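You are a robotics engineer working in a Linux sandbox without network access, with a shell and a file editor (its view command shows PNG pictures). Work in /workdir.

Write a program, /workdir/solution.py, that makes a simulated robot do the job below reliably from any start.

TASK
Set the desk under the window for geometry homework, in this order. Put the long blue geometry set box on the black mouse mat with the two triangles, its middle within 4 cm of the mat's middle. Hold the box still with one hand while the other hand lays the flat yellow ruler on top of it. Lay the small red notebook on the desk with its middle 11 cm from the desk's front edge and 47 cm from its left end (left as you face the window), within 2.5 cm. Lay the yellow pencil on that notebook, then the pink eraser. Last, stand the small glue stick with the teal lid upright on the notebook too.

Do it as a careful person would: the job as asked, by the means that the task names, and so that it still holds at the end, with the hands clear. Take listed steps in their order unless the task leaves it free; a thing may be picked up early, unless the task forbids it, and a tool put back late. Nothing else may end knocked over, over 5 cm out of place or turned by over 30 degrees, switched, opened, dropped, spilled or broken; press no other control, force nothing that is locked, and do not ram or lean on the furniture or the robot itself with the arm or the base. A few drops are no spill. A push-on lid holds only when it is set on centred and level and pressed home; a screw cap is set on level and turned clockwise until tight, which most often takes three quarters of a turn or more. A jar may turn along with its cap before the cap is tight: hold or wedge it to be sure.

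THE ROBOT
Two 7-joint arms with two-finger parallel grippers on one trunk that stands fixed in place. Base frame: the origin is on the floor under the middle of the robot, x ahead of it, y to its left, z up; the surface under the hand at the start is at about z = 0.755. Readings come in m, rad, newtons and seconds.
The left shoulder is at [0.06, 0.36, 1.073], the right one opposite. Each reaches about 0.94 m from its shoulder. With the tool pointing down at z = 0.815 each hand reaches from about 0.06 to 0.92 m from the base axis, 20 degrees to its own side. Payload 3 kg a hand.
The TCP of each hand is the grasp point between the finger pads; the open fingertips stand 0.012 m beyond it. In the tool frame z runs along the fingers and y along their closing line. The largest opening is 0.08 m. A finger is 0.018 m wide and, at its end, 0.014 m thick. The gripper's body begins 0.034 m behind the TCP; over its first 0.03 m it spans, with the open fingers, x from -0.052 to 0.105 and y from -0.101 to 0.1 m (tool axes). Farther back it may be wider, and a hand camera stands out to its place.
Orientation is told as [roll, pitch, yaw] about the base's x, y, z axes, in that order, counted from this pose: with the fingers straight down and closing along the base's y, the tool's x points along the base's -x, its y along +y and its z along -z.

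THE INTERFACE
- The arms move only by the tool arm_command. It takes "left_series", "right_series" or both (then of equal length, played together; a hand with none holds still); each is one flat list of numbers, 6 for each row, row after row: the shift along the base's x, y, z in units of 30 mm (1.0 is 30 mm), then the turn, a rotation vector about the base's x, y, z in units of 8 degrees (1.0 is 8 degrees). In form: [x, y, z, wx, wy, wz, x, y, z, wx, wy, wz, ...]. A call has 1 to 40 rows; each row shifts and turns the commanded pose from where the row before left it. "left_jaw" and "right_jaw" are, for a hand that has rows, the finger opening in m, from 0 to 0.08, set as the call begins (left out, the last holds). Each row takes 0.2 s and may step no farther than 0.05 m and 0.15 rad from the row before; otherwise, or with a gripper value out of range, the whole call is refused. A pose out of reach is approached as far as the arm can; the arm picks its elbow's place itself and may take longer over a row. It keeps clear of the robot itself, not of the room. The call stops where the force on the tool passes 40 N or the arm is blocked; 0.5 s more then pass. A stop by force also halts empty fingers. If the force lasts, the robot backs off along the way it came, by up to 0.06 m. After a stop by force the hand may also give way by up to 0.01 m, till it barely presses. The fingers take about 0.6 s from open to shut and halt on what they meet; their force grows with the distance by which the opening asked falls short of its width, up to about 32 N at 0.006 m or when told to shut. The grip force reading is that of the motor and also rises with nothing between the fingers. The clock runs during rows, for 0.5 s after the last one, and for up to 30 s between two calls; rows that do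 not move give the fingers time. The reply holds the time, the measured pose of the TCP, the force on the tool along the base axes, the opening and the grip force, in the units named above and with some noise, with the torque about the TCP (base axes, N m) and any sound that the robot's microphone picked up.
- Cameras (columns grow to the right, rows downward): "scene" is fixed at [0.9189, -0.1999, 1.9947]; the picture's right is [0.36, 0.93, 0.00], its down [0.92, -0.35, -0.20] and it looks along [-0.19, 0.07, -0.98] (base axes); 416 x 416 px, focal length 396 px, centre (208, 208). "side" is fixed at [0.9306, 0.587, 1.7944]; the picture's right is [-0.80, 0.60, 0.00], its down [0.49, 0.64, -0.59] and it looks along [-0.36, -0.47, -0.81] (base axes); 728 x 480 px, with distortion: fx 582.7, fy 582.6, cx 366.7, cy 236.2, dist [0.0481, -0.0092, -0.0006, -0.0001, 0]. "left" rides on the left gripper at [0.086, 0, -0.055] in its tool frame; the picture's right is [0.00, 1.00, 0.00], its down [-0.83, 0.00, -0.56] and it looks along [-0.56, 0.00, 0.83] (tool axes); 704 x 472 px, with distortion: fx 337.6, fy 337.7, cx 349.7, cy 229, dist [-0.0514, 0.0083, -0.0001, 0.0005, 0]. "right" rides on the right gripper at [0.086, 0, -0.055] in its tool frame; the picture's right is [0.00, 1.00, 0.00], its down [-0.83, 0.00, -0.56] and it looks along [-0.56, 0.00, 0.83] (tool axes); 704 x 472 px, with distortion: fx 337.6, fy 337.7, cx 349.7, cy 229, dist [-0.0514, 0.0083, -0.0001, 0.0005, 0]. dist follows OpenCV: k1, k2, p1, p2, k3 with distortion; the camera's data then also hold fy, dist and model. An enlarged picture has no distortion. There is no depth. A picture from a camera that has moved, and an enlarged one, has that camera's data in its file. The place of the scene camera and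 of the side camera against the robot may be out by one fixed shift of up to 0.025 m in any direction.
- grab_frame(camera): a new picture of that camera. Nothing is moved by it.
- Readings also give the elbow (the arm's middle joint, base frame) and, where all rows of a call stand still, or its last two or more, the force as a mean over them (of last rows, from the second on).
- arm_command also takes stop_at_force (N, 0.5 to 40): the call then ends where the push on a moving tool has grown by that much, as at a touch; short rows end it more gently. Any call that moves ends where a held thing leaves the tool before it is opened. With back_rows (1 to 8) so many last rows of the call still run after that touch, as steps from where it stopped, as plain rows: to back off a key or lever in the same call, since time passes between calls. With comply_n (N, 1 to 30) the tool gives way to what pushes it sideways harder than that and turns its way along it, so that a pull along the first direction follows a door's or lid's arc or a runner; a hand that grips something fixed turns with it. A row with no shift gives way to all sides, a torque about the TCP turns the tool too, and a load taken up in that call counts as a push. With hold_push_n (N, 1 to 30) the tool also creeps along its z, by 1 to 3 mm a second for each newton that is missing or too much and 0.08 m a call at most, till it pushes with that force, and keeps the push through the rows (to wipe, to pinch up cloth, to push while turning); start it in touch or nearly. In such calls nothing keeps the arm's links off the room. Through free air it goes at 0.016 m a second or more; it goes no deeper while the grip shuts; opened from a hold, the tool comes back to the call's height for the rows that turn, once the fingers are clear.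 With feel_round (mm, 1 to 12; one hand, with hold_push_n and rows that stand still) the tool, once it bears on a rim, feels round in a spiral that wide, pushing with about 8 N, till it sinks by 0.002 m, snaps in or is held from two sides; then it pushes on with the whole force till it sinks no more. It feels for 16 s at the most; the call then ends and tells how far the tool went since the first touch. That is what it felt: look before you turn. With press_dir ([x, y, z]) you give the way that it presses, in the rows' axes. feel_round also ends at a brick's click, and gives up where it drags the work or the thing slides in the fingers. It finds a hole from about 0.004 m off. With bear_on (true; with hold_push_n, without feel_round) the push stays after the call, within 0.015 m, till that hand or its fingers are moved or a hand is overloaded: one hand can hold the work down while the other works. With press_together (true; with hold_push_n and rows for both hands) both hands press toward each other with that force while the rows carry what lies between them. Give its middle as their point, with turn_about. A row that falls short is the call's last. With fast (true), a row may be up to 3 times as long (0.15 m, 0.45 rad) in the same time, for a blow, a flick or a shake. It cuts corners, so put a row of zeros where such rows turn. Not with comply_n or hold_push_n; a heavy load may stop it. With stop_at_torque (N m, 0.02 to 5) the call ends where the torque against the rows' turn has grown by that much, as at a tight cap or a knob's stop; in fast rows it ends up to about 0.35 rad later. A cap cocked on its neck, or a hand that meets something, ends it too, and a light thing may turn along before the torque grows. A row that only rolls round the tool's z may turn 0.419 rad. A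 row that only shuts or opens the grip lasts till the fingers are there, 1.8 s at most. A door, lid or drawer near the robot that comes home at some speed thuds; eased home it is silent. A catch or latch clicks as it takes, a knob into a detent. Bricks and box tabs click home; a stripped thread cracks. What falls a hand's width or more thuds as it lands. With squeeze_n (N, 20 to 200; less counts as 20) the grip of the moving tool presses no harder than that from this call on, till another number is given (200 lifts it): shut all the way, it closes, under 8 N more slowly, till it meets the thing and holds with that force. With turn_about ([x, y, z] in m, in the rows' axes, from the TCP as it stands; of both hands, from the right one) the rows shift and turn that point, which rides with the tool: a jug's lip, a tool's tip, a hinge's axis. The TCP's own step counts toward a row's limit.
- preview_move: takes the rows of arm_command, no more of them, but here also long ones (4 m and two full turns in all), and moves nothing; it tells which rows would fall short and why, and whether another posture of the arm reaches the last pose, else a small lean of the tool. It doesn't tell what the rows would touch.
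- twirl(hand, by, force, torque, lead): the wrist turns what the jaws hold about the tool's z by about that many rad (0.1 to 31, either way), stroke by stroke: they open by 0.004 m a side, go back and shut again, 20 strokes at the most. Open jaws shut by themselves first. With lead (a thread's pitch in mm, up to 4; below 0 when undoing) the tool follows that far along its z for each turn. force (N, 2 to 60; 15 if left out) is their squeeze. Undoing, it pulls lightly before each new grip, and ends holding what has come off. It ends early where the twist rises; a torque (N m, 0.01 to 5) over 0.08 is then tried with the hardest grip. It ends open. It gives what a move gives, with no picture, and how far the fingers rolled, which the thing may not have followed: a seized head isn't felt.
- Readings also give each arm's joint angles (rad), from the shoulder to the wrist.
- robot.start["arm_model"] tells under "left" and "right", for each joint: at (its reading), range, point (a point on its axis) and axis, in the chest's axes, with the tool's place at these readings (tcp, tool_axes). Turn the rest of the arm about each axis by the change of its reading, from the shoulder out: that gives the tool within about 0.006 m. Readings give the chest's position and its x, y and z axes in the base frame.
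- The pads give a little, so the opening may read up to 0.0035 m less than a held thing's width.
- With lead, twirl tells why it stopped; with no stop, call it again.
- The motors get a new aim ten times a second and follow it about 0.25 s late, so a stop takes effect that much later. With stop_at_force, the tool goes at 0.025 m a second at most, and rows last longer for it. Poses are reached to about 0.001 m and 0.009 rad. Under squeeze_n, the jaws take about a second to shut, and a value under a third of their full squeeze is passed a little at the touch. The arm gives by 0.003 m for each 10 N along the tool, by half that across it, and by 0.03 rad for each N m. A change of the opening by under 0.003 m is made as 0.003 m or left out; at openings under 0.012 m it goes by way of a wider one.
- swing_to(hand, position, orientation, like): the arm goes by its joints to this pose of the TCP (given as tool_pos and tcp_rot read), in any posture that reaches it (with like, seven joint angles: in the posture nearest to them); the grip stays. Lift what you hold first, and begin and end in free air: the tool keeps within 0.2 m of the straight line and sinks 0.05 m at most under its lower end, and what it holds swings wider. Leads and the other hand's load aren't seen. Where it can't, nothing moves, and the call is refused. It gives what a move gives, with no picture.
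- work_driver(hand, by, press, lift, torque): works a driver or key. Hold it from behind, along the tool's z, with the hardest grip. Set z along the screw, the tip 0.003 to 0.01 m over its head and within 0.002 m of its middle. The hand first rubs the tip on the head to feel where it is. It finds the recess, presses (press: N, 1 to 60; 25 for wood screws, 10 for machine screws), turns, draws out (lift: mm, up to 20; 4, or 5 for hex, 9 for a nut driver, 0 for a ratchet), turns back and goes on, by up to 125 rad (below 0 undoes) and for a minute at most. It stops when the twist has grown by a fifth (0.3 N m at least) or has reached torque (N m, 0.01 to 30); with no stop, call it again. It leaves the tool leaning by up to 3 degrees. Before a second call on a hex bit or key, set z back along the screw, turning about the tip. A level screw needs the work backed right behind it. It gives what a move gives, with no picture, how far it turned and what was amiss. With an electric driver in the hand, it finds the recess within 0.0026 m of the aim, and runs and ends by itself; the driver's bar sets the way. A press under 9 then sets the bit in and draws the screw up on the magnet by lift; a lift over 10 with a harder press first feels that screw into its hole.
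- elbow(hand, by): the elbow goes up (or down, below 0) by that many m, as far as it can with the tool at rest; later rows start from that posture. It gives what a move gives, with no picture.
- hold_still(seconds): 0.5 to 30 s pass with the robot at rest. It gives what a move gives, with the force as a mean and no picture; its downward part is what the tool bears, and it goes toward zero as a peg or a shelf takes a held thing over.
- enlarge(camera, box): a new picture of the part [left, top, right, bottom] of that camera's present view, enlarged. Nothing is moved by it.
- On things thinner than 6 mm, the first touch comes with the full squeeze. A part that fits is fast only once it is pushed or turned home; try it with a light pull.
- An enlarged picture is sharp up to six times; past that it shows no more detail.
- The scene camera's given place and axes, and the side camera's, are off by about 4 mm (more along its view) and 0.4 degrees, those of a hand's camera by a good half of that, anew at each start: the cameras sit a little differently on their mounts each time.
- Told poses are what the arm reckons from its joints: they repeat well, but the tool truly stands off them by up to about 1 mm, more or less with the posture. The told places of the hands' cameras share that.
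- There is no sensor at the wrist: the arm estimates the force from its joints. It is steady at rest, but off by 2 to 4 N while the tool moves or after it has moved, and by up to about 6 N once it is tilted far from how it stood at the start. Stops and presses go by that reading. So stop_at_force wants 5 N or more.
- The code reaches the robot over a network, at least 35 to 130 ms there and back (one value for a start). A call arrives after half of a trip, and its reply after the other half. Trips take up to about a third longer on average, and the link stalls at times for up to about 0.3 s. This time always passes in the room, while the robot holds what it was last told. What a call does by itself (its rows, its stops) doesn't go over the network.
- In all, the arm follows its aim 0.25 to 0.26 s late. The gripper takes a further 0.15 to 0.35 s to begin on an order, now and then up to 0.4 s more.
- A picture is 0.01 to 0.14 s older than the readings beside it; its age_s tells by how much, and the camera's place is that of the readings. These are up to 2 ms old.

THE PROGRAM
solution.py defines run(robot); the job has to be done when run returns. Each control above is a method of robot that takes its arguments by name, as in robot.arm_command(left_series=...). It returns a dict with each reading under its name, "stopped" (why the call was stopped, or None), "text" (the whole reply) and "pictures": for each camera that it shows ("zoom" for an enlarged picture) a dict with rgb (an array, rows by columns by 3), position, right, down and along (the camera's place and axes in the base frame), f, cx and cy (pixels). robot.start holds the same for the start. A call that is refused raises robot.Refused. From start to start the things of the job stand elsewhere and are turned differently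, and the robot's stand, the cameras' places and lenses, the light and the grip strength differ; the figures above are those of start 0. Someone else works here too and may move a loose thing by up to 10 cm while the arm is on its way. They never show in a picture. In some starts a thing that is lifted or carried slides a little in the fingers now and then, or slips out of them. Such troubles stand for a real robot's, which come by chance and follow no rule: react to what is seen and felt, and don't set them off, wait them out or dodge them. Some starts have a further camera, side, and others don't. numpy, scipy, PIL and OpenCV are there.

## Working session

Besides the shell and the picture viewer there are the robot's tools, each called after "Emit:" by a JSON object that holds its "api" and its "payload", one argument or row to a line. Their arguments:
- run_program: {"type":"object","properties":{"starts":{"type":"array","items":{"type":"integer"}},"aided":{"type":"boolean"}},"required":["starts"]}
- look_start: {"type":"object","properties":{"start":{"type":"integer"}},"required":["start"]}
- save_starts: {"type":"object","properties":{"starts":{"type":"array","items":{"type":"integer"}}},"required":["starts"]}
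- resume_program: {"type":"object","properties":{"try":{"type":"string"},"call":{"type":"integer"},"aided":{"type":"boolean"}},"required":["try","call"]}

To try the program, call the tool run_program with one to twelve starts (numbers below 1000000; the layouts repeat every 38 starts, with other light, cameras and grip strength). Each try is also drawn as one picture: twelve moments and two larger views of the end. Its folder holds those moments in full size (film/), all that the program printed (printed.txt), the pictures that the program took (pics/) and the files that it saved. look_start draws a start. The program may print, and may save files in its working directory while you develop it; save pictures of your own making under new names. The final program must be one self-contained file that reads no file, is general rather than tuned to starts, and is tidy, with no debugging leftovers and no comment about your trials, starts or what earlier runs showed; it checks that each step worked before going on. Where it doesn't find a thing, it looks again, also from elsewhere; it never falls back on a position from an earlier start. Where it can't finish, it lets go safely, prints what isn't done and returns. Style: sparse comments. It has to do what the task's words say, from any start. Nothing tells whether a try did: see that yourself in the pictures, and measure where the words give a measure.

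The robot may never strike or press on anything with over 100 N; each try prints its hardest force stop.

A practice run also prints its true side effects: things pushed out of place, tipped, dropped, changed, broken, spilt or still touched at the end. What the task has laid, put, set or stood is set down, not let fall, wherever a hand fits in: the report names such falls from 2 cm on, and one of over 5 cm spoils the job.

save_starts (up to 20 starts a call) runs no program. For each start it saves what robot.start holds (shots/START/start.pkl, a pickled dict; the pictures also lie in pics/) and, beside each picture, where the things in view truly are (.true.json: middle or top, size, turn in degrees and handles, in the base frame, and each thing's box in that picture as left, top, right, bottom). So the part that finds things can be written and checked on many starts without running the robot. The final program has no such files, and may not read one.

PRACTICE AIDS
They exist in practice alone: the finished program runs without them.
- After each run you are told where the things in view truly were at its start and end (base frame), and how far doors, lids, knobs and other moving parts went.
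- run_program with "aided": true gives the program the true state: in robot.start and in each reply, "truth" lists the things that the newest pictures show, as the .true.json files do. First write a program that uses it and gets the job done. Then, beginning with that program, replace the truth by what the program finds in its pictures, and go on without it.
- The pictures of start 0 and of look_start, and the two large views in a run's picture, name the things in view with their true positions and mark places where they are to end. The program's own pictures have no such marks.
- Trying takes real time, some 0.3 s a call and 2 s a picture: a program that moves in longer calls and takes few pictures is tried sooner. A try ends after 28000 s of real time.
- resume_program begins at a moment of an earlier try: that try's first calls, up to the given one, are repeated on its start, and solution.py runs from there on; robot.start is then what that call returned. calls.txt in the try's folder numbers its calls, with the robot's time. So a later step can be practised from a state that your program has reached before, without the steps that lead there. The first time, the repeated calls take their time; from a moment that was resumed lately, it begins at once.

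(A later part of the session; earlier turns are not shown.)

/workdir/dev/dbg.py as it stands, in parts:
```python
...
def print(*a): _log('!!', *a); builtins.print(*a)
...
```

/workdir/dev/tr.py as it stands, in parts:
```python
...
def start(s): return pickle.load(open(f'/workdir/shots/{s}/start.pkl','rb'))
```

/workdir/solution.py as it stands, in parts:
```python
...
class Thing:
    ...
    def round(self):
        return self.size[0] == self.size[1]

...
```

Emit:
{"api": "run_program", "payload": {
  "starts": [3000,3003,3006,3009,3012,3015,3018,3021,3024,3027,3030,3033]
}}

```text
start 3000: the program ran to its end; ended at 345 s after 135 calls; force stops 0; side effects: none; picture: runs/044_start3000/film.png
truly, at the start (base frame, m): geometry set box middle [0.653, -0.342, 0.797], turned -110.0 degrees; mouse mat middle [0.794, -0.036, 0.756], turned 82.0 degrees; ruler middle [0.577, 0.069, 0.756], turned -166.0 degrees; notebook middle [0.61, 0.368, 0.81], turned 1.0 degrees; window desk top [0.79, -0.05, 0.755], turned -90.0 degrees; pencil middle [0.62, -0.12, 0.758], turned -90.0 degrees; big pink eraser middle [0.777, -0.527, 0.764], turned -71.0 degrees; glue stick middle [0.71, 0.13, 0.78], turned -90.0 degrees; glue stick lid middle [0.71, 0.13, 0.812], turned -90.0 degrees; workbook middle [0.649, 0.363, 0.798], turned -83.0 degrees; workbook middle [0.647, 0.367, 0.789], turned -84.0 degrees; earphone case middle [0.72, 0.365, 0.828], turned -85.0 degrees; workbook middle [0.652, 0.363, 0.781], turned -90.0 degrees; workbook middle [0.65, 0.367, 0.774], turned -86.0 degrees; workbook middle [0.653, 0.365, 0.767], turned -86.0 degrees; pen middle [0.55, -0.51, 0.759], turned -90.0 degrees
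truly, at the end (base frame, m): geometry set box middle [0.778, -0.031, 0.8], turned -89.0 degrees; mouse mat middle [0.794, -0.036, 0.756], turned 82.0 degrees; ruler middle [0.778, -0.06, 0.844], turned -91.0 degrees; notebook middle [0.593, 0.066, 0.762], turned 0.0 degrees; window desk top [0.79, -0.05, 0.755], turned -90.0 degrees; pencil middle [0.563, 0.057, 0.772], turned -91.0 degrees; big pink eraser middle [0.613, 0.034, 0.777], turned -91.0 degrees; glue stick middle [0.61, 0.106, 0.794], turned -112.0 degrees; pen middle [0.55, -0.51, 0.759], turned -90.0 degrees; workbook middle [0.649, 0.362, 0.798], turned -83.0 degrees; workbook middle [0.647, 0.367, 0.789], turned -84.0 degrees; workbook middle [0.652, 0.362, 0.781], turned -90.0 degrees; workbook middle [0.65, 0.366, 0.774], turned -86.0 degrees; workbook middle [0.653, 0.365, 0.767], turned -86.0 degrees; workbook middle [0.652, 0.363, 0.759], turned -83.0 degrees; earphone case middle [0.72, 0.364, 0.828], turned -85.0 degrees
truly, parts that move: desk lamp head turns from 0 (shut) to 50 (open) degrees: 0.1 at the start, 0.1 to 0.1 on the way, 0.1 at the end; monitor power key slides from 0 (shut) to 2 (open) mm: -0 at the start, -0 to -0 on the way, -0 at the end; grey laptop lid turns from 0 (shut) to 110 (open) degrees: -0 at the start, -0 to -0 on the way, -0 at the end; desk lamp key slides from 0 (shut) to 2 (open) mm: -0 at the start, -0 to -0 on the way, -0 at the end; hand fan rotor turns from 0 (shut) to 360 (open) degrees: -0 at the start, -0 to -0 on the way, -0 at the end
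The desk is set.

start 3003: the program ran to its end; ended at 330 s after 135 calls; force stops 0; side effects: none; picture: runs/044_start3003/film.png
truly, at the start (base frame, m): geometry set box middle [0.648, -0.458, 0.797], turned 111.0 degrees; mouse mat middle [0.734, -0.091, 0.756], turned 98.0 degrees; ruler middle [0.514, -0.067, 0.756], turned -93.0 degrees; notebook middle [0.56, 0.368, 0.81], turned 1.0 degrees; window desk top [0.74, -0.05, 0.755], turned -90.0 degrees; pencil middle [0.557, -0.156, 0.758], turned 89.0 degrees; big pink eraser middle [0.495, -0.241, 0.764], turned 41.0 degrees; glue stick middle [0.66, 0.13, 0.78], turned -90.0 degrees; earphone case middle [0.67, 0.365, 0.828], turned -85.0 degrees; glue stick lid middle [0.66, 0.13, 0.812], turned -90.0 degrees; workbook middle [0.599, 0.363, 0.798], turned -83.0 degrees; workbook middle [0.597, 0.367, 0.789], turned -84.0 degrees; workbook middle [0.602, 0.362, 0.781], turned -90.0 degrees; workbook middle [0.6, 0.366, 0.774], turned -86.0 degrees; workbook middle [0.603, 0.365, 0.767], turned -86.0 degrees; workbook middle [0.602, 0.363, 0.759], turned -83.0 degrees
truly, at the end (base frame, m): geometry set box middle [0.733, -0.091, 0.8], turned 90.0 degrees; mouse mat middle [0.734, -0.091, 0.756], turned 98.0 degrees; ruler middle [0.733, -0.117, 0.844], turned -90.0 degrees; notebook middle [0.546, 0.064, 0.762], turned 0.0 degrees; window desk top [0.74, -0.05, 0.755], turned -90.0 degrees; pencil middle [0.514, 0.074, 0.772], turned 90.0 degrees; big pink eraser middle [0.565, 0.04, 0.777], turned 90.0 degrees; glue stick middle [0.556, 0.102, 0.794], turned -99.0 degrees; pen middle [0.5, -0.51, 0.759], turned -90.0 degrees; workbook middle [0.599, 0.362,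 0.798], turned -83.0 degrees; workbook middle [0.597, 0.367, 0.789], turned -84.0 degrees; workbook middle [0.602, 0.362, 0.781], turned -90.0 degrees; workbook middle [0.6, 0.366, 0.774], turned -86.0 degrees; workbook middle [0.603, 0.365, 0.767], turned -86.0 degrees; workbook middle [0.602, 0.363, 0.759], turned -83.0 degrees; earphone case middle [0.67, 0.365, 0.828], turned -85.0 degrees
truly, parts that move: desk lamp head turns from 0 (shut) to 50 (open) degrees: 0.1 at the start, 0.1 to 0.1 on the way, 0.1 at the end; monitor power key slides from 0 (shut) to 2 (open) mm: -0 at the start, -0 to -0 on the way, -0 at the end; grey laptop lid turns from 0 (shut) to 110 (open) degrees: -0 at the start, -0 to -0 on the way, -0 at the end; desk lamp key slides from 0 (shut) to 2 (open) mm: -0 at the start, -0 to -0 on the way, -0 at the end; hand fan rotor turns from 0 (shut) to 360 (open) degrees: -0 at the start, -0 to -0 on the way, -0 at the end
The desk is set.

start 3006: the program ran to its end; ended at 348 s after 150 calls; force stops 0; side effects: none; picture: runs/044_start3006/film.png
truly, at the start (base frame, m): geometry set box middle [0.74, -0.32, 0.797], turned 76.0 degrees; mouse mat middle [0.77, -0.07, 0.756], turned -90.0 degrees; ruler middle [0.579, -0.093, 0.756], turned 95.0 degrees; notebook middle [0.61, 0.368, 0.81], turned 1.0 degrees; window desk top [0.79, -0.05, 0.755], turned -90.0 degrees; pencil middle [0.524, -0.119, 0.758], turned -87.0 degrees; big pink eraser middle [0.615, -0.323, 0.764], turned -66.0 degrees; glue stick middle [0.71, 0.13, 0.78], turned -90.0 degrees; glue stick lid middle [0.71, 0.13, 0.812], turned -90.0 degrees; workbook middle [0.649, 0.363, 0.798], turned -83.0 degrees; workbook middle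 [0.647, 0.367, 0.789], turned -84.0 degrees; workbook middle [0.652, 0.363, 0.781], turned -90.0 degrees; earphone case middle [0.72, 0.365, 0.828], turned -85.0 degrees; workbook middle [0.65, 0.367, 0.774], turned -86.0 degrees; pen middle [0.55, -0.51, 0.759], turned -90.0 degrees; workbook middle [0.653, 0.365, 0.767], turned -86.0 degrees
truly, at the end (base frame, m): geometry set box middle [0.772, -0.074, 0.8], turned 90.0 degrees; mouse mat middle [0.77, -0.07, 0.756], turned -90.0 degrees; ruler middle [0.77, -0.1, 0.844], turned 89.0 degrees; notebook middle [0.601, 0.067, 0.762], turned -3.0 degrees; window desk top [0.79, -0.05, 0.755], turned -90.0 degrees; pencil middle [0.568, 0.06, 0.772], turned -93.0 degrees; big pink eraser middle [0.619, 0.034, 0.777], turned -93.0 degrees; glue stick middle [0.615, 0.101, 0.794], turned -97.0 degrees; pen middle [0.55, -0.51, 0.759], turned -90.0 degrees; workbook middle [0.649, 0.362, 0.798], turned -83.0 degrees; workbook middle [0.647, 0.367, 0.789], turned -84.0 degrees; workbook middle [0.652, 0.362, 0.781], turned -90.0 degrees; workbook middle [0.65, 0.366, 0.774], turned -86.0 degrees; workbook middle [0.653, 0.365, 0.767], turned -86.0 degrees; workbook middle [0.652, 0.364, 0.759], turned -83.0 degrees; earphone case middle [0.72, 0.365, 0.828], turned -85.0 degrees
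truly, parts that move: desk lamp head turns from 0 (shut) to 50 (open) degrees: 0.1 at the start, 0.1 to 0.1 on the way, 0.1 at the end; monitor power key slides from 0 (shut) to 2 (open) mm: -0 at the start, -0 to -0 on the way, -0 at the end; grey laptop lid turns from 0 (shut) to 110 (open) degrees: -0 at the start, -0 to -0 on the way, -0 at the end; desk lamp key slides from 0 (shut) to 2 (open) mm: -0 at the start, -0 to -0 on the way, -0 at the end; hand fan rotor turns from 0 (shut) to 360 (open) degrees: -0 at the start, -0 to -0 on the way, -0 at the end
Trying again: the box may have moved.
Trying again: the box may have moved.
Trying again: the notebook slipped out.
The desk is set.

start 3009: the program ran to its end; ended at 400 s after 143 calls; force stops 0; side effects: none; picture: runs/044_start3009/film.png
truly, at the start (base frame, m): geometry set box middle [0.802, -0.387, 0.797], turned 132.0 degrees; mouse mat middle [0.82, -0.12, 0.756], turned -90.0 degrees; ruler middle [0.605, 0.007, 0.756], turned -59.0 degrees; notebook middle [0.66, 0.318, 0.81], turned 1.0 degrees; window desk top [0.84, -0.1, 0.755], turned -90.0 degrees; pencil middle [0.67, -0.17, 0.758], turned -90.0 degrees; big pink eraser middle [0.658, -0.547, 0.764], turned -30.0 degrees; glue stick middle [0.76, 0.08, 0.78], turned -90.0 degrees; glue stick lid middle [0.76, 0.08, 0.812], turned -90.0 degrees; workbook middle [0.699, 0.313, 0.798], turned -83.0 degrees; workbook middle [0.697, 0.317, 0.789], turned -84.0 degrees; workbook middle [0.702, 0.312, 0.781], turned -90.0 degrees; earphone case middle [0.77, 0.315, 0.828], turned -85.0 degrees; workbook middle [0.7, 0.316, 0.774], turned -86.0 degrees; workbook middle [0.703, 0.315, 0.767], turned -86.0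 degrees; workbook middle [0.702, 0.313, 0.759], turned -83.0 degrees
truly, at the end (base frame, m): geometry set box middle [0.806, -0.124, 0.8], turned 105.0 degrees; mouse mat middle [0.82, -0.12, 0.756], turned -90.0 degrees; ruler middle [0.81, -0.149, 0.844], turned -75.0 degrees; notebook middle [0.639, 0.018, 0.762], turned 0.0 degrees; window desk top [0.84, -0.1, 0.755], turned -90.0 degrees; pencil middle [0.608, 0.01, 0.772], turned -90.0 degrees; big pink eraser middle [0.65, 0.023, 0.777], turned -89.0 degrees; glue stick middle [0.635, -0.033, 0.794], turned -93.0 degrees; pen middle [0.6, -0.56, 0.759], turned -90.0 degrees
truly, parts that move: desk lamp head turns from 0 (shut) to 50 (open) degrees: 0.1 at the start, 0.1 to 0.1 on the way, 0.1 at the end; monitor power key slides from 0 (shut) to 2 (open) mm: -0 at the start, -0 to -0 on the way, -0 at the end; grey laptop lid turns from 0 (shut) to 110 (open) degrees: -0 at the start, -0 to -0 on the way, -0 at the end; hand fan rotor turns from 0 (shut) to 360 (open) degrees: -0 at the start, -0 to -0 on the way, -0 at the end
Trying again: the box slipped out.
The desk is set.

start 3012: the program ran to its end; ended at 363 s after 131 calls; force stops 0; side effects: none; picture: runs/044_start3012/film.png
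truly, at the start (base frame, m): geometry set box middle [0.747, -0.53, 0.797], turned -171.0 degrees; mouse mat middle [0.82, -0.12, 0.756], turned -90.0 degrees; ruler middle [0.601, -0.128, 0.756], turned -90.0 degrees; notebook middle [0.66, 0.318, 0.81], turned 1.0 degrees; window desk top [0.84, -0.1, 0.755], turned -90.0 degrees; pencil middle [0.645, -0.185, 0.758], turned -93.0 degrees; big pink eraser middle [0.588, -0.383, 0.764], turned -103.0 degrees; glue stick middle [0.76, 0.08, 0.78], turned -90.0 degrees; workbook middle [0.699, 0.313, 0.798], turned -83.0 degrees; workbook middle [0.697, 0.317, 0.789], turned -84.0 degrees; workbook middle [0.702, 0.312, 0.781], turned -90.0 degrees; earphone case middle [0.77, 0.315, 0.828], turned -85.0 degrees; workbook middle [0.7, 0.316, 0.774], turned -86.0 degrees; workbook middle [0.703, 0.315, 0.767], turned -86.0 degrees; workbook middle [0.702, 0.313, 0.759], turned -83.0 degrees; glue stick lid middle [0.76, 0.08, 0.812], turned -90.0 degrees
truly, at the end (base frame, m): geometry set box middle [0.804, -0.119, 0.8], turned -74.0 degrees; mouse mat middle [0.82, -0.12, 0.756], turned -90.0 degrees; ruler middle [0.81, -0.142, 0.844], turned -75.0 degrees; notebook middle [0.645, 0.017, 0.762], turned 0.0 degrees; window desk top [0.84, -0.1, 0.755], turned -90.0 degrees; pencil middle [0.617, 0.008, 0.772], turned -89.0 degrees; big pink eraser middle [0.658, 0.033, 0.777], turned -89.0 degrees; glue stick middle [0.673, -0.031, 0.794], turned -45.0 degrees; pen middle [0.6, -0.56, 0.759], turned -90.0 degrees
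truly, parts that move: desk lamp head turns from 0 (shut) to 50 (open) degrees: 0.1 at the start, 0.1 to 0.1 on the way, 0.1 at the end; monitor power key slides from 0 (shut) to 2 (open) mm: -0 at the start, -0 to -0 on the way, -0 at the end; grey laptop lid turns from 0 (shut) to 110 (open) degrees: -0 at the start, -0 to -0 on the way, -0 at the end; desk lamp key slides from 0 (shut) to 2 (open) mm: -0 at the start, -0 to -0 on the way, -0 at the end; hand fan rotor turns from 0 (shut) to 360 (open) degrees: -0 at the start, -0 to -0 on the way, -0 at the end
The desk is set.

start 3015: the program ran to its end; ended at 330 s after 136 calls; force stops 0; side effects: none; picture: runs/044_start3015/film.png
truly, at the start (base frame, m): geometry set box middle [0.741, -0.391, 0.797], turned -151.0 degrees; mouse mat middle [0.77, -0.12, 0.756], turned -90.0 degrees; ruler middle [0.536, -0.059, 0.756], turned -105.0 degrees; notebook middle [0.61, 0.318, 0.81], turned 1.0 degrees; window desk top [0.79, -0.1, 0.755], turned -90.0 degrees; pencil middle [0.551, -0.216, 0.758], turned -5.0 degrees; big pink eraser middle [0.521, -0.285, 0.764], turned -1.0 degrees; glue stick middle [0.71, 0.08, 0.78], turned -90.0 degrees; glue stick lid middle [0.71, 0.08, 0.812], turned -90.0 degrees; earphone case middle [0.72, 0.315, 0.828], turned -85.0 degrees; workbook middle [0.649, 0.313, 0.798], turned -83.0 degrees; workbook middle [0.647, 0.317, 0.789], turned -84.0 degrees; workbook middle [0.652, 0.312, 0.781], turned -90.0 degrees; workbook middle [0.65, 0.316, 0.774], turned -86.0 degrees; workbook middle [0.653, 0.315, 0.767], turned -86.0 degrees; workbook middle [0.652, 0.313, 0.759], turned -83.0 degrees
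truly, at the end (base frame, m): geometry set box middle [0.774, -0.118, 0.8], turned -90.0 degrees; mouse mat middle [0.77, -0.12, 0.756], turned -90.0 degrees; ruler middle [0.773, -0.145, 0.844], turned -90.0 degrees; notebook middle [0.595, 0.013, 0.762], turned 0.0 degrees; window desk top [0.79, -0.1, 0.755], turned -90.0 degrees; pencil middle [0.568, 0.02, 0.772], turned 91.0 degrees; big pink eraser middle [0.62, -0.014, 0.777], turned 91.0 degrees; glue stick middle [0.611, 0.049, 0.794], turned -92.0 degrees; pen middle [0.55, -0.56, 0.759], turned -90.0 degrees; workbook middle [0.649, 0.312, 0.798], turned -83.0 degrees; workbook middle [0.647, 0.317, 0.789], turned -84.0 degrees; workbook middle [0.652, 0.312, 0.781], turned -90.0 degrees; workbook middle [0.65, 0.316, 0.774], turned -86.0 degrees; workbook middle [0.653, 0.315, 0.767], turned -86.0 degrees; workbook middle [0.652, 0.313, 0.759], turned -83.0 degrees
truly, parts that move: desk lamp head turns from 0 (shut) to 50 (open) degrees: 0.1 at the start, 0.1 to 0.1 on the way, 0.1 at the end; monitor power key slides from 0 (shut) to 2 (open) mm: -0 at the start, -0 to -0 on the way, -0 at the end; grey laptop lid turns from 0 (shut) to 110 (open) degrees: -0 at the start, -0 to -0 on the way, -0 at the end; desk lamp key slides from 0 (shut) to 2 (open) mm: -0 at the start, -0 to -0 on the way, -0 at the end; hand fan rotor turns from 0 (shut) to 360 (open) degrees: -0 at the start, -0 to -0 on the way, -0 at the end
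The desk is set.

start 3018: the program ran to its end; ended at 368 s after 144 calls; force stops 0; side effects: none; picture: runs/044_start3018/film.png
truly, at the start (base frame, m): geometry set box middle [0.756, -0.563, 0.797], turned -110.0 degrees; mouse mat middle [0.79, -0.128, 0.756], turned 98.0 degrees; ruler middle [0.54, 0.014, 0.756], turned -135.0 degrees; notebook middle [0.61, 0.318, 0.81], turned 1.0 degrees; window desk top [0.79, -0.1, 0.755], turned -90.0 degrees; pencil middle [0.722, -0.354, 0.758], turned -19.0 degrees; big pink eraser middle [0.603, -0.51, 0.764], turned 93.0 degrees; glue stick middle [0.71, 0.08, 0.78], turned -90.0 degrees; earphone case middle [0.72, 0.315, 0.828], turned -85.0 degrees; workbook middle [0.649, 0.313, 0.798], turned -83.0 degrees; workbook middle [0.647, 0.317, 0.789], turned -84.0 degrees; glue stick lid middle [0.71, 0.08, 0.812], turned -90.0 degrees; workbook middle [0.652, 0.312, 0.781], turned -90.0 degrees; workbook middle [0.65, 0.316, 0.774], turned -86.0 degrees; workbook middle [0.653, 0.315, 0.767], turned -86.0 degrees; workbook middle [0.652, 0.313, 0.759], turned -83.0 degrees
truly, at the end (base frame, m): geometry set box middle [0.794, -0.132, 0.8], turned -80.0 degrees; mouse mat middle [0.79, -0.128, 0.756], turned 98.0 degrees; ruler middle [0.801, -0.159, 0.844], turned -80.0 degrees; notebook middle [0.594, 0.015, 0.762], turned 0.0 degrees; window desk top [0.79, -0.1, 0.755], turned -90.0 degrees; pencil middle [0.566, 0.008, 0.772], turned -90.0 degrees; big pink eraser middle [0.621, -0.019, 0.777], turned 90.0 degrees; glue stick middle [0.608, 0.048, 0.794], turned -106.0 degrees; pen middle [0.55, -0.56, 0.759], turned -90.0 degrees; workbook middle [0.649, 0.312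, 0.798], turned -83.0 degrees; workbook middle [0.647, 0.317, 0.789], turned -84.0 degrees; workbook middle [0.652, 0.312, 0.781], turned -90.0 degrees; workbook middle [0.65, 0.316, 0.774], turned -86.0 degrees; workbook middle [0.653, 0.315, 0.767], turned -86.0 degrees; workbook middle [0.652, 0.313, 0.759], turned -83.0 degrees
truly, parts that move: desk lamp head turns from 0 (shut) to 50 (open) degrees: 0.1 at the start, 0.1 to 0.1 on the way, 0.1 at the end; monitor power key slides from 0 (shut) to 2 (open) mm: -0 at the start, -0 to -0 on the way, -0 at the end; grey laptop lid turns from 0 (shut) to 110 (open) degrees: -0 at the start, -0 to -0 on the way, -0 at the end; desk lamp key slides from 0 (shut) to 2 (open) mm: -0 at the start, -0 to -0 on the way, -0 at the end
Trying again: the eraser may have moved.
The desk is set.

start 3021: the program ran to its end; ended at 370 s after 142 calls; force stops 1, the hardest at 40 N; side effects: none; picture: runs/044_start3021/film.png
truly, at the start (base frame, m): geometry set box middle [0.592, -0.291, 0.797], turned 90.0 degrees; mouse mat middle [0.77, -0.07, 0.756], turned -90.0 degrees; ruler middle [0.527, 0.07, 0.756], turned 71.0 degrees; notebook middle [0.61, 0.368, 0.81], turned 1.0 degrees; window desk top [0.79, -0.05, 0.755], turned -90.0 degrees; pencil middle [0.724, -0.313, 0.758], turned 84.0 degrees; big pink eraser middle [0.821, -0.324, 0.764], turned -177.0 degrees; glue stick middle [0.71, 0.13, 0.78], turned -90.0 degrees; workbook middle [0.649, 0.363, 0.798], turned -83.0 degrees; workbook middle [0.647, 0.367, 0.789], turned -84.0 degrees; glue stick lid middle [0.71, 0.13, 0.812], turned -90.0 degrees; workbook middle [0.652, 0.362, 0.781], turned -90.0 degrees; earphone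 case middle [0.72, 0.365, 0.828], turned -85.0 degrees; workbook middle [0.65, 0.366, 0.774], turned -86.0 degrees; workbook middle [0.653, 0.365, 0.767], turned -86.0 degrees; workbook middle [0.652, 0.363, 0.759], turned -83.0 degrees
truly, at the end (base frame, m): geometry set box middle [0.767, -0.072, 0.8], turned 90.0 degrees; mouse mat middle [0.77, -0.07, 0.756], turned -90.0 degrees; ruler middle [0.767, -0.096, 0.844], turned 89.0 degrees; notebook middle [0.593, 0.066, 0.762], turned 0.0 degrees; window desk top [0.79, -0.05, 0.755], turned -90.0 degrees; pencil middle [0.561, 0.072, 0.772], turned 90.0 degrees; big pink eraser middle [0.612, 0.04, 0.777], turned -90.0 degrees; glue stick middle [0.605, 0.102, 0.794], turned -104.0 degrees; pen middle [0.55, -0.51, 0.759], turned -90.0 degrees; workbook middle [0.649, 0.363, 0.798], turned -83.0 degrees; workbook middle [0.647, 0.367, 0.789], turned -84.0 degrees; workbook middle [0.652, 0.362, 0.781], turned -90.0 degrees; workbook middle [0.65, 0.366, 0.774], turned -86.0 degrees; workbook middle [0.653, 0.365, 0.767], turned -86.0 degrees; workbook middle [0.652, 0.363, 0.759], turned -83.0 degrees; earphone case middle [0.72, 0.365, 0.828], turned -85.0 degrees
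truly, parts that move: desk lamp head turns from 0 (shut) to 50 (open) degrees: 0.1 at the start, 0.1 to 0.1 on the way, 0.1 at the end; monitor power key slides from 0 (shut) to 2 (open) mm: -0 at the start, -0 to -0 on the way, -0 at the end; grey laptop lid turns from 0 (shut) to 110 (open) degrees: -0 at the start, -0 to -0 on the way, -0 at the end; desk lamp key slides from 0 (shut) to 2 (open) mm: -0 at the start, -0 to -0 on the way, -0 at the end; hand fan rotor turns from 0 (shut) to 360 (open) degrees: -0 at the start, -0 to -0 on the way, -0 at the end
Trying again: the left hand was stopped: stopped in row 1 (left hand): the force on the tool passed its limit at 40 N (the readings are from after the stop); the commanded pose is now the measured one.
The desk is set.

start 3024: the program ran to its end; ended at 329 s after 129 calls; force stops 0; side effects: none; picture: runs/044_start3024/film.png
truly, at the start (base frame, m): geometry set box middle [0.666, -0.465, 0.797], turned 61.0 degrees; mouse mat middle [0.753, -0.099, 0.756], turned 90.0 degrees; ruler middle [0.465, -0.194, 0.756], turned -107.0 degrees; notebook middle [0.56, 0.318, 0.81], turned 1.0 degrees; window desk top [0.74, -0.1, 0.755], turned -90.0 degrees; pencil middle [0.594, -0.249, 0.758], turned 97.0 degrees; big pink eraser middle [0.485, -0.413, 0.764], turned 167.0 degrees; glue stick middle [0.66, 0.08, 0.78], turned -90.0 degrees; glue stick lid middle [0.66, 0.08, 0.812], turned -90.0 degrees; earphone case middle [0.67, 0.315, 0.828], turned -85.0 degrees; workbook middle [0.599, 0.313, 0.798], turned -83.0 degrees; workbook middle [0.597, 0.317, 0.789], turned -84.0 degrees; workbook middle [0.602, 0.312, 0.781], turned -90.0 degrees; desk lamp head middle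 [0.895, 0.062, 1.247], turned to 0.1 degrees (shut 0.0, open 50.0); workbook middle [0.6, 0.316, 0.774], turned -86.0 degrees; workbook middle [0.603, 0.315, 0.767], turned -86.0 degrees
truly, at the end (base frame, m): geometry set box middle [0.757, -0.099, 0.8], turned 90.0 degrees; mouse mat middle [0.753, -0.099, 0.756], turned 90.0 degrees; ruler middle [0.756, -0.126, 0.844], turned -90.0 degrees; notebook middle [0.544, 0.015, 0.762], turned 0.0 degrees; window desk top [0.74, -0.1, 0.755], turned -90.0 degrees; pencil middle [0.516, 0.022, 0.772], turned 91.0 degrees; big pink eraser middle [0.568, -0.014, 0.777], turned 91.0 degrees; glue stick middle [0.557, 0.051, 0.794], turned -105.0 degrees; pen middle [0.5, -0.56, 0.759], turned -90.0 degrees; workbook middle [0.599, 0.312, 0.798], turned -83.0 degrees; workbook middle [0.597, 0.317, 0.789], turned -84.0 degrees; workbook middle [0.602, 0.312, 0.781], turned -90.0 degrees; workbook middle [0.6, 0.316, 0.774], turned -86.0 degrees; workbook middle [0.603, 0.315, 0.767], turned -86.0 degrees; workbook middle [0.602, 0.313, 0.759], turned -83.0 degrees; earphone case middle [0.67, 0.315, 0.828], turned -85.0 degrees
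truly, parts that move: desk lamp head turns from 0 (shut) to 50 (open) degrees: 0.1 at the start, 0.1 to 0.1 on the way, 0.1 at the end; monitor power key slides from 0 (shut) to 2 (open) mm: -0 at the start, -0 to -0 on the way, -0 at the end; grey laptop lid turns from 0 (shut) to 110 (open) degrees: -0 at the start, -0 to -0 on the way, -0 at the end; desk lamp key slides from 0 (shut) to 2 (open) mm: -0 at the start, -0 to -0 on the way, -0 at the end
The desk is set.

start 3027: the program ran to its end; ended at 354 s after 144 calls; force stops 0; side effects: none; picture: runs/044_start3027/film.png
truly, at the start (base frame, m): geometry set box middle [0.644, -0.491, 0.797], turned 105.0 degrees; mouse mat middle [0.77, -0.07, 0.756], turned -90.0 degrees; ruler middle [0.539, 0.003, 0.756], turned 74.0 degrees; notebook middle [0.61, 0.368, 0.81], turned 1.0 degrees; window desk top [0.79, -0.05, 0.755], turned -90.0 degrees; pencil middle [0.62, -0.12, 0.758], turned -90.0 degrees; big pink eraser middle [0.756, -0.509, 0.764], turned -104.0 degrees; glue stick middle [0.71, 0.13, 0.78], turned -90.0 degrees; glue stick lid middle [0.71, 0.13, 0.812], turned -90.0 degrees; earphone case middle [0.72, 0.365, 0.828], turned -85.0 degrees; workbook middle [0.649, 0.363, 0.798], turned -83.0 degrees; workbook middle [0.647, 0.367, 0.789], turned -84.0 degrees; workbook middle [0.652, 0.363, 0.781], turned -90.0 degrees; workbook middle [0.65, 0.367, 0.774], turned -86.0 degrees; workbook middle [0.653, 0.365, 0.767], turned -86.0 degrees; workbook middle [0.652, 0.364, 0.759], turned -83.0 degrees
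truly, at the end (base frame, m): geometry set box middle [0.774, -0.067, 0.8], turned 90.0 degrees; mouse mat middle [0.77, -0.07, 0.756], turned -90.0 degrees; ruler middle [0.773, -0.092, 0.844], turned 90.0 degrees; notebook middle [0.597, 0.063, 0.762], turned -1.0 degrees; window desk top [0.79, -0.05, 0.755], turned -90.0 degrees; pencil middle [0.568, 0.061, 0.772], turned -90.0 degrees; big pink eraser middle [0.618, 0.039, 0.777], turned -90.0 degrees; glue stick middle [0.61, 0.096, 0.794], turned -101.0 degrees; pen middle [0.55, -0.51, 0.759], turned -90.0 degrees; workbook middle [0.649, 0.362, 0.798], turned -83.0 degrees; workbook middle [0.647, 0.367, 0.789], turned -84.0 degrees; workbook middle [0.652, 0.362, 0.781], turned -90.0 degrees; workbook middle [0.65, 0.366, 0.774], turned -86.0 degrees; workbook middle [0.653, 0.365, 0.767], turned -86.0 degrees; workbook middle [0.652, 0.364, 0.759], turned -83.0 degrees; earphone case middle [0.721, 0.365, 0.828], turned -85.0 degrees
truly, parts that move: desk lamp head turns from 0 (shut) to 50 (open) degrees: 0.1 at the start, 0.1 to 0.1 on the way, 0.1 at the end; monitor power key slides from 0 (shut) to 2 (open) mm: -0 at the start, -0 to -0 on the way, -0 at the end; grey laptop lid turns from 0 (shut) to 110 (open) degrees: -0 at the start, -0 to -0 on the way, -0 at the end; desk lamp key slides from 0 (shut) to 2 (open) mm: -0 at the start, -0 to -0 on the way, -0 at the end; hand fan rotor turns from 0 (shut) to 360 (open) degrees: -0 at the start, -0 to -0 on the way, -0 at the end
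The desk is set.

start 3030: the program ran to its end; ended at 502 s after 184 calls; force stops 0; side effects: none; picture: runs/044_start3030/film.png
truly, at the start (base frame, m): geometry set box middle [0.755, -0.489, 0.797], turned 87.0 degrees; mouse mat middle [0.82, -0.12, 0.756], turned -90.0 degrees; ruler middle [0.583, -0.131, 0.756], turned -59.0 degrees; notebook middle [0.66, 0.318, 0.81], turned 1.0 degrees; window desk top [0.84, -0.1, 0.755], turned -90.0 degrees; pencil middle [0.67, -0.17, 0.758], turned -90.0 degrees; big pink eraser middle [0.657, -0.502, 0.764], turned -63.0 degrees; glue stick middle [0.76, 0.08, 0.78], turned -90.0 degrees; workbook middle [0.699, 0.313, 0.798], turned -83.0 degrees; workbook middle [0.697, 0.317, 0.789], turned -84.0 degrees; workbook middle [0.702, 0.312, 0.781], turned -90.0 degrees; workbook middle [0.7, 0.316, 0.774], turned -86.0 degrees; glue stick lid middle [0.76, 0.08, 0.812], turned -90.0 degrees; workbook middle [0.703, 0.315, 0.767], turned -86.0 degrees; earphone case middle [0.77, 0.315, 0.828], turned -85.0 degrees; workbook middle [0.702, 0.313, 0.759], turned -83.0 degrees
truly, at the end (base frame, m): geometry set box middle [0.807, -0.119, 0.8], turned 105.0 degrees; mouse mat middle [0.82, -0.12, 0.756], turned -90.0 degrees; ruler middle [0.814, -0.143, 0.844], turned -75.0 degrees; notebook middle [0.644, 0.01, 0.762], turned -1.0 degrees; window desk top [0.84, -0.1, 0.755], turned -90.0 degrees; pencil middle [0.616, 0.001, 0.772], turned -90.0 degrees; big pink eraser middle [0.665, 0.034, 0.777], turned -90.0 degrees; glue stick middle [0.658, -0.031, 0.794], turned 110.0 degrees; pen middle [0.6, -0.56, 0.759], turned -90.0 degrees
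truly, parts that move: desk lamp head turns from 0 (shut) to 50 (open) degrees: 0.1 at the start, 0.1 to 0.1 on the way, 0.1 at the end; monitor power key slides from 0 (shut) to 2 (open) mm: -0 at the start, -0 to -0 on the way, -0 at the end; grey laptop lid turns from 0 (shut) to 110 (open) degrees: -0 at the start, -0 to -0 on the way, -0 at the end; desk lamp key slides from 0 (shut) to 2 (open) mm: -0 at the start, -0 to -0 on the way, -0 at the end; hand fan rotor turns from 0 (shut) to 360 (open) degrees: -0 at the start, -0 to -0 on the way, -0 at the end
Trying again: the box slipped out.
Trying again: the box slipped out.
Trying again: the box may have moved.
Trying again: the glue has sunk in the fingers.
The desk is set.

start 3033: the program ran to its end; ended at 348 s after 138 calls; force stops 0; side effects: none; picture: runs/044_start3033/film.png
truly, at the start (base frame, m): geometry set box middle [0.646, -0.272, 0.797], turned -12.0 degrees; mouse mat middle [0.77, -0.07, 0.756], turned -90.0 degrees; ruler middle [0.554, -0.056, 0.756], turned -81.0 degrees; notebook middle [0.61, 0.368, 0.81], turned 1.0 degrees; window desk top [0.79, -0.05, 0.755], turned -90.0 degrees; pencil middle [0.63, -0.117, 0.758], turned -75.0 degrees; big pink eraser middle [0.669, -0.508, 0.764], turned 145.0 degrees; glue stick middle [0.71, 0.13, 0.78], turned -90.0 degrees; glue stick lid middle [0.71, 0.13, 0.812], turned -90.0 degrees; workbook middle [0.649, 0.363, 0.798], turned -83.0 degrees; workbook middle [0.647, 0.367, 0.789], turned -84.0 degrees; workbook middle [0.652, 0.362, 0.781], turned -90.0 degrees; earphone case middle [0.72, 0.365, 0.828], turned -85.0 degrees; workbook middle [0.65, 0.366, 0.774], turned -86.0 degrees; workbook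 middle [0.653, 0.365, 0.767], turned -86.0 degrees; workbook middle [0.652, 0.363, 0.759], turned -83.0 degrees
truly, at the end (base frame, m): geometry set box middle [0.768, -0.073, 0.8], turned -91.0 degrees; mouse mat middle [0.77, -0.07, 0.756], turned -90.0 degrees; ruler middle [0.767, -0.101, 0.844], turned -91.0 degrees; notebook middle [0.593, 0.065, 0.762], turned 0.0 degrees; window desk top [0.79, -0.05, 0.755], turned -90.0 degrees; pencil middle [0.561, 0.052, 0.772], turned -90.0 degrees; big pink eraser middle [0.612, 0.035, 0.777], turned 90.0 degrees; glue stick middle [0.604, 0.097, 0.794], turned -106.0 degrees; pen middle [0.55, -0.51, 0.759], turned -90.0 degrees; workbook middle [0.649, 0.362, 0.798], turned -83.0 degrees; workbook middle [0.647, 0.367, 0.789], turned -84.0 degrees; workbook middle [0.652, 0.362, 0.781], turned -90.0 degrees; workbook middle [0.65, 0.366, 0.774], turned -86.0 degrees; workbook middle [0.653, 0.365, 0.767], turned -86.0 degrees; workbook middle [0.652, 0.363, 0.759], turned -83.0 degrees; earphone case middle [0.72, 0.365, 0.828], turned -85.0 degrees
truly, parts that move: desk lamp head turns from 0 (shut) to 50 (open) degrees: 0.1 at the start, 0.1 to 0.1 on the way, 0.1 at the end; monitor power key slides from 0 (shut) to 2 (open) mm: -0 at the start, -0 to -0 on the way, -0 at the end; grey laptop lid turns from 0 (shut) to 110 (open) degrees: -0 at the start, -0 to -0 on the way, -0 at the end; desk lamp key slides from 0 (shut) to 2 (open) mm: -0 at the start, -0 to -0 on the way, -0 at the end
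Trying again: the box may have moved.
The desk is set.
```

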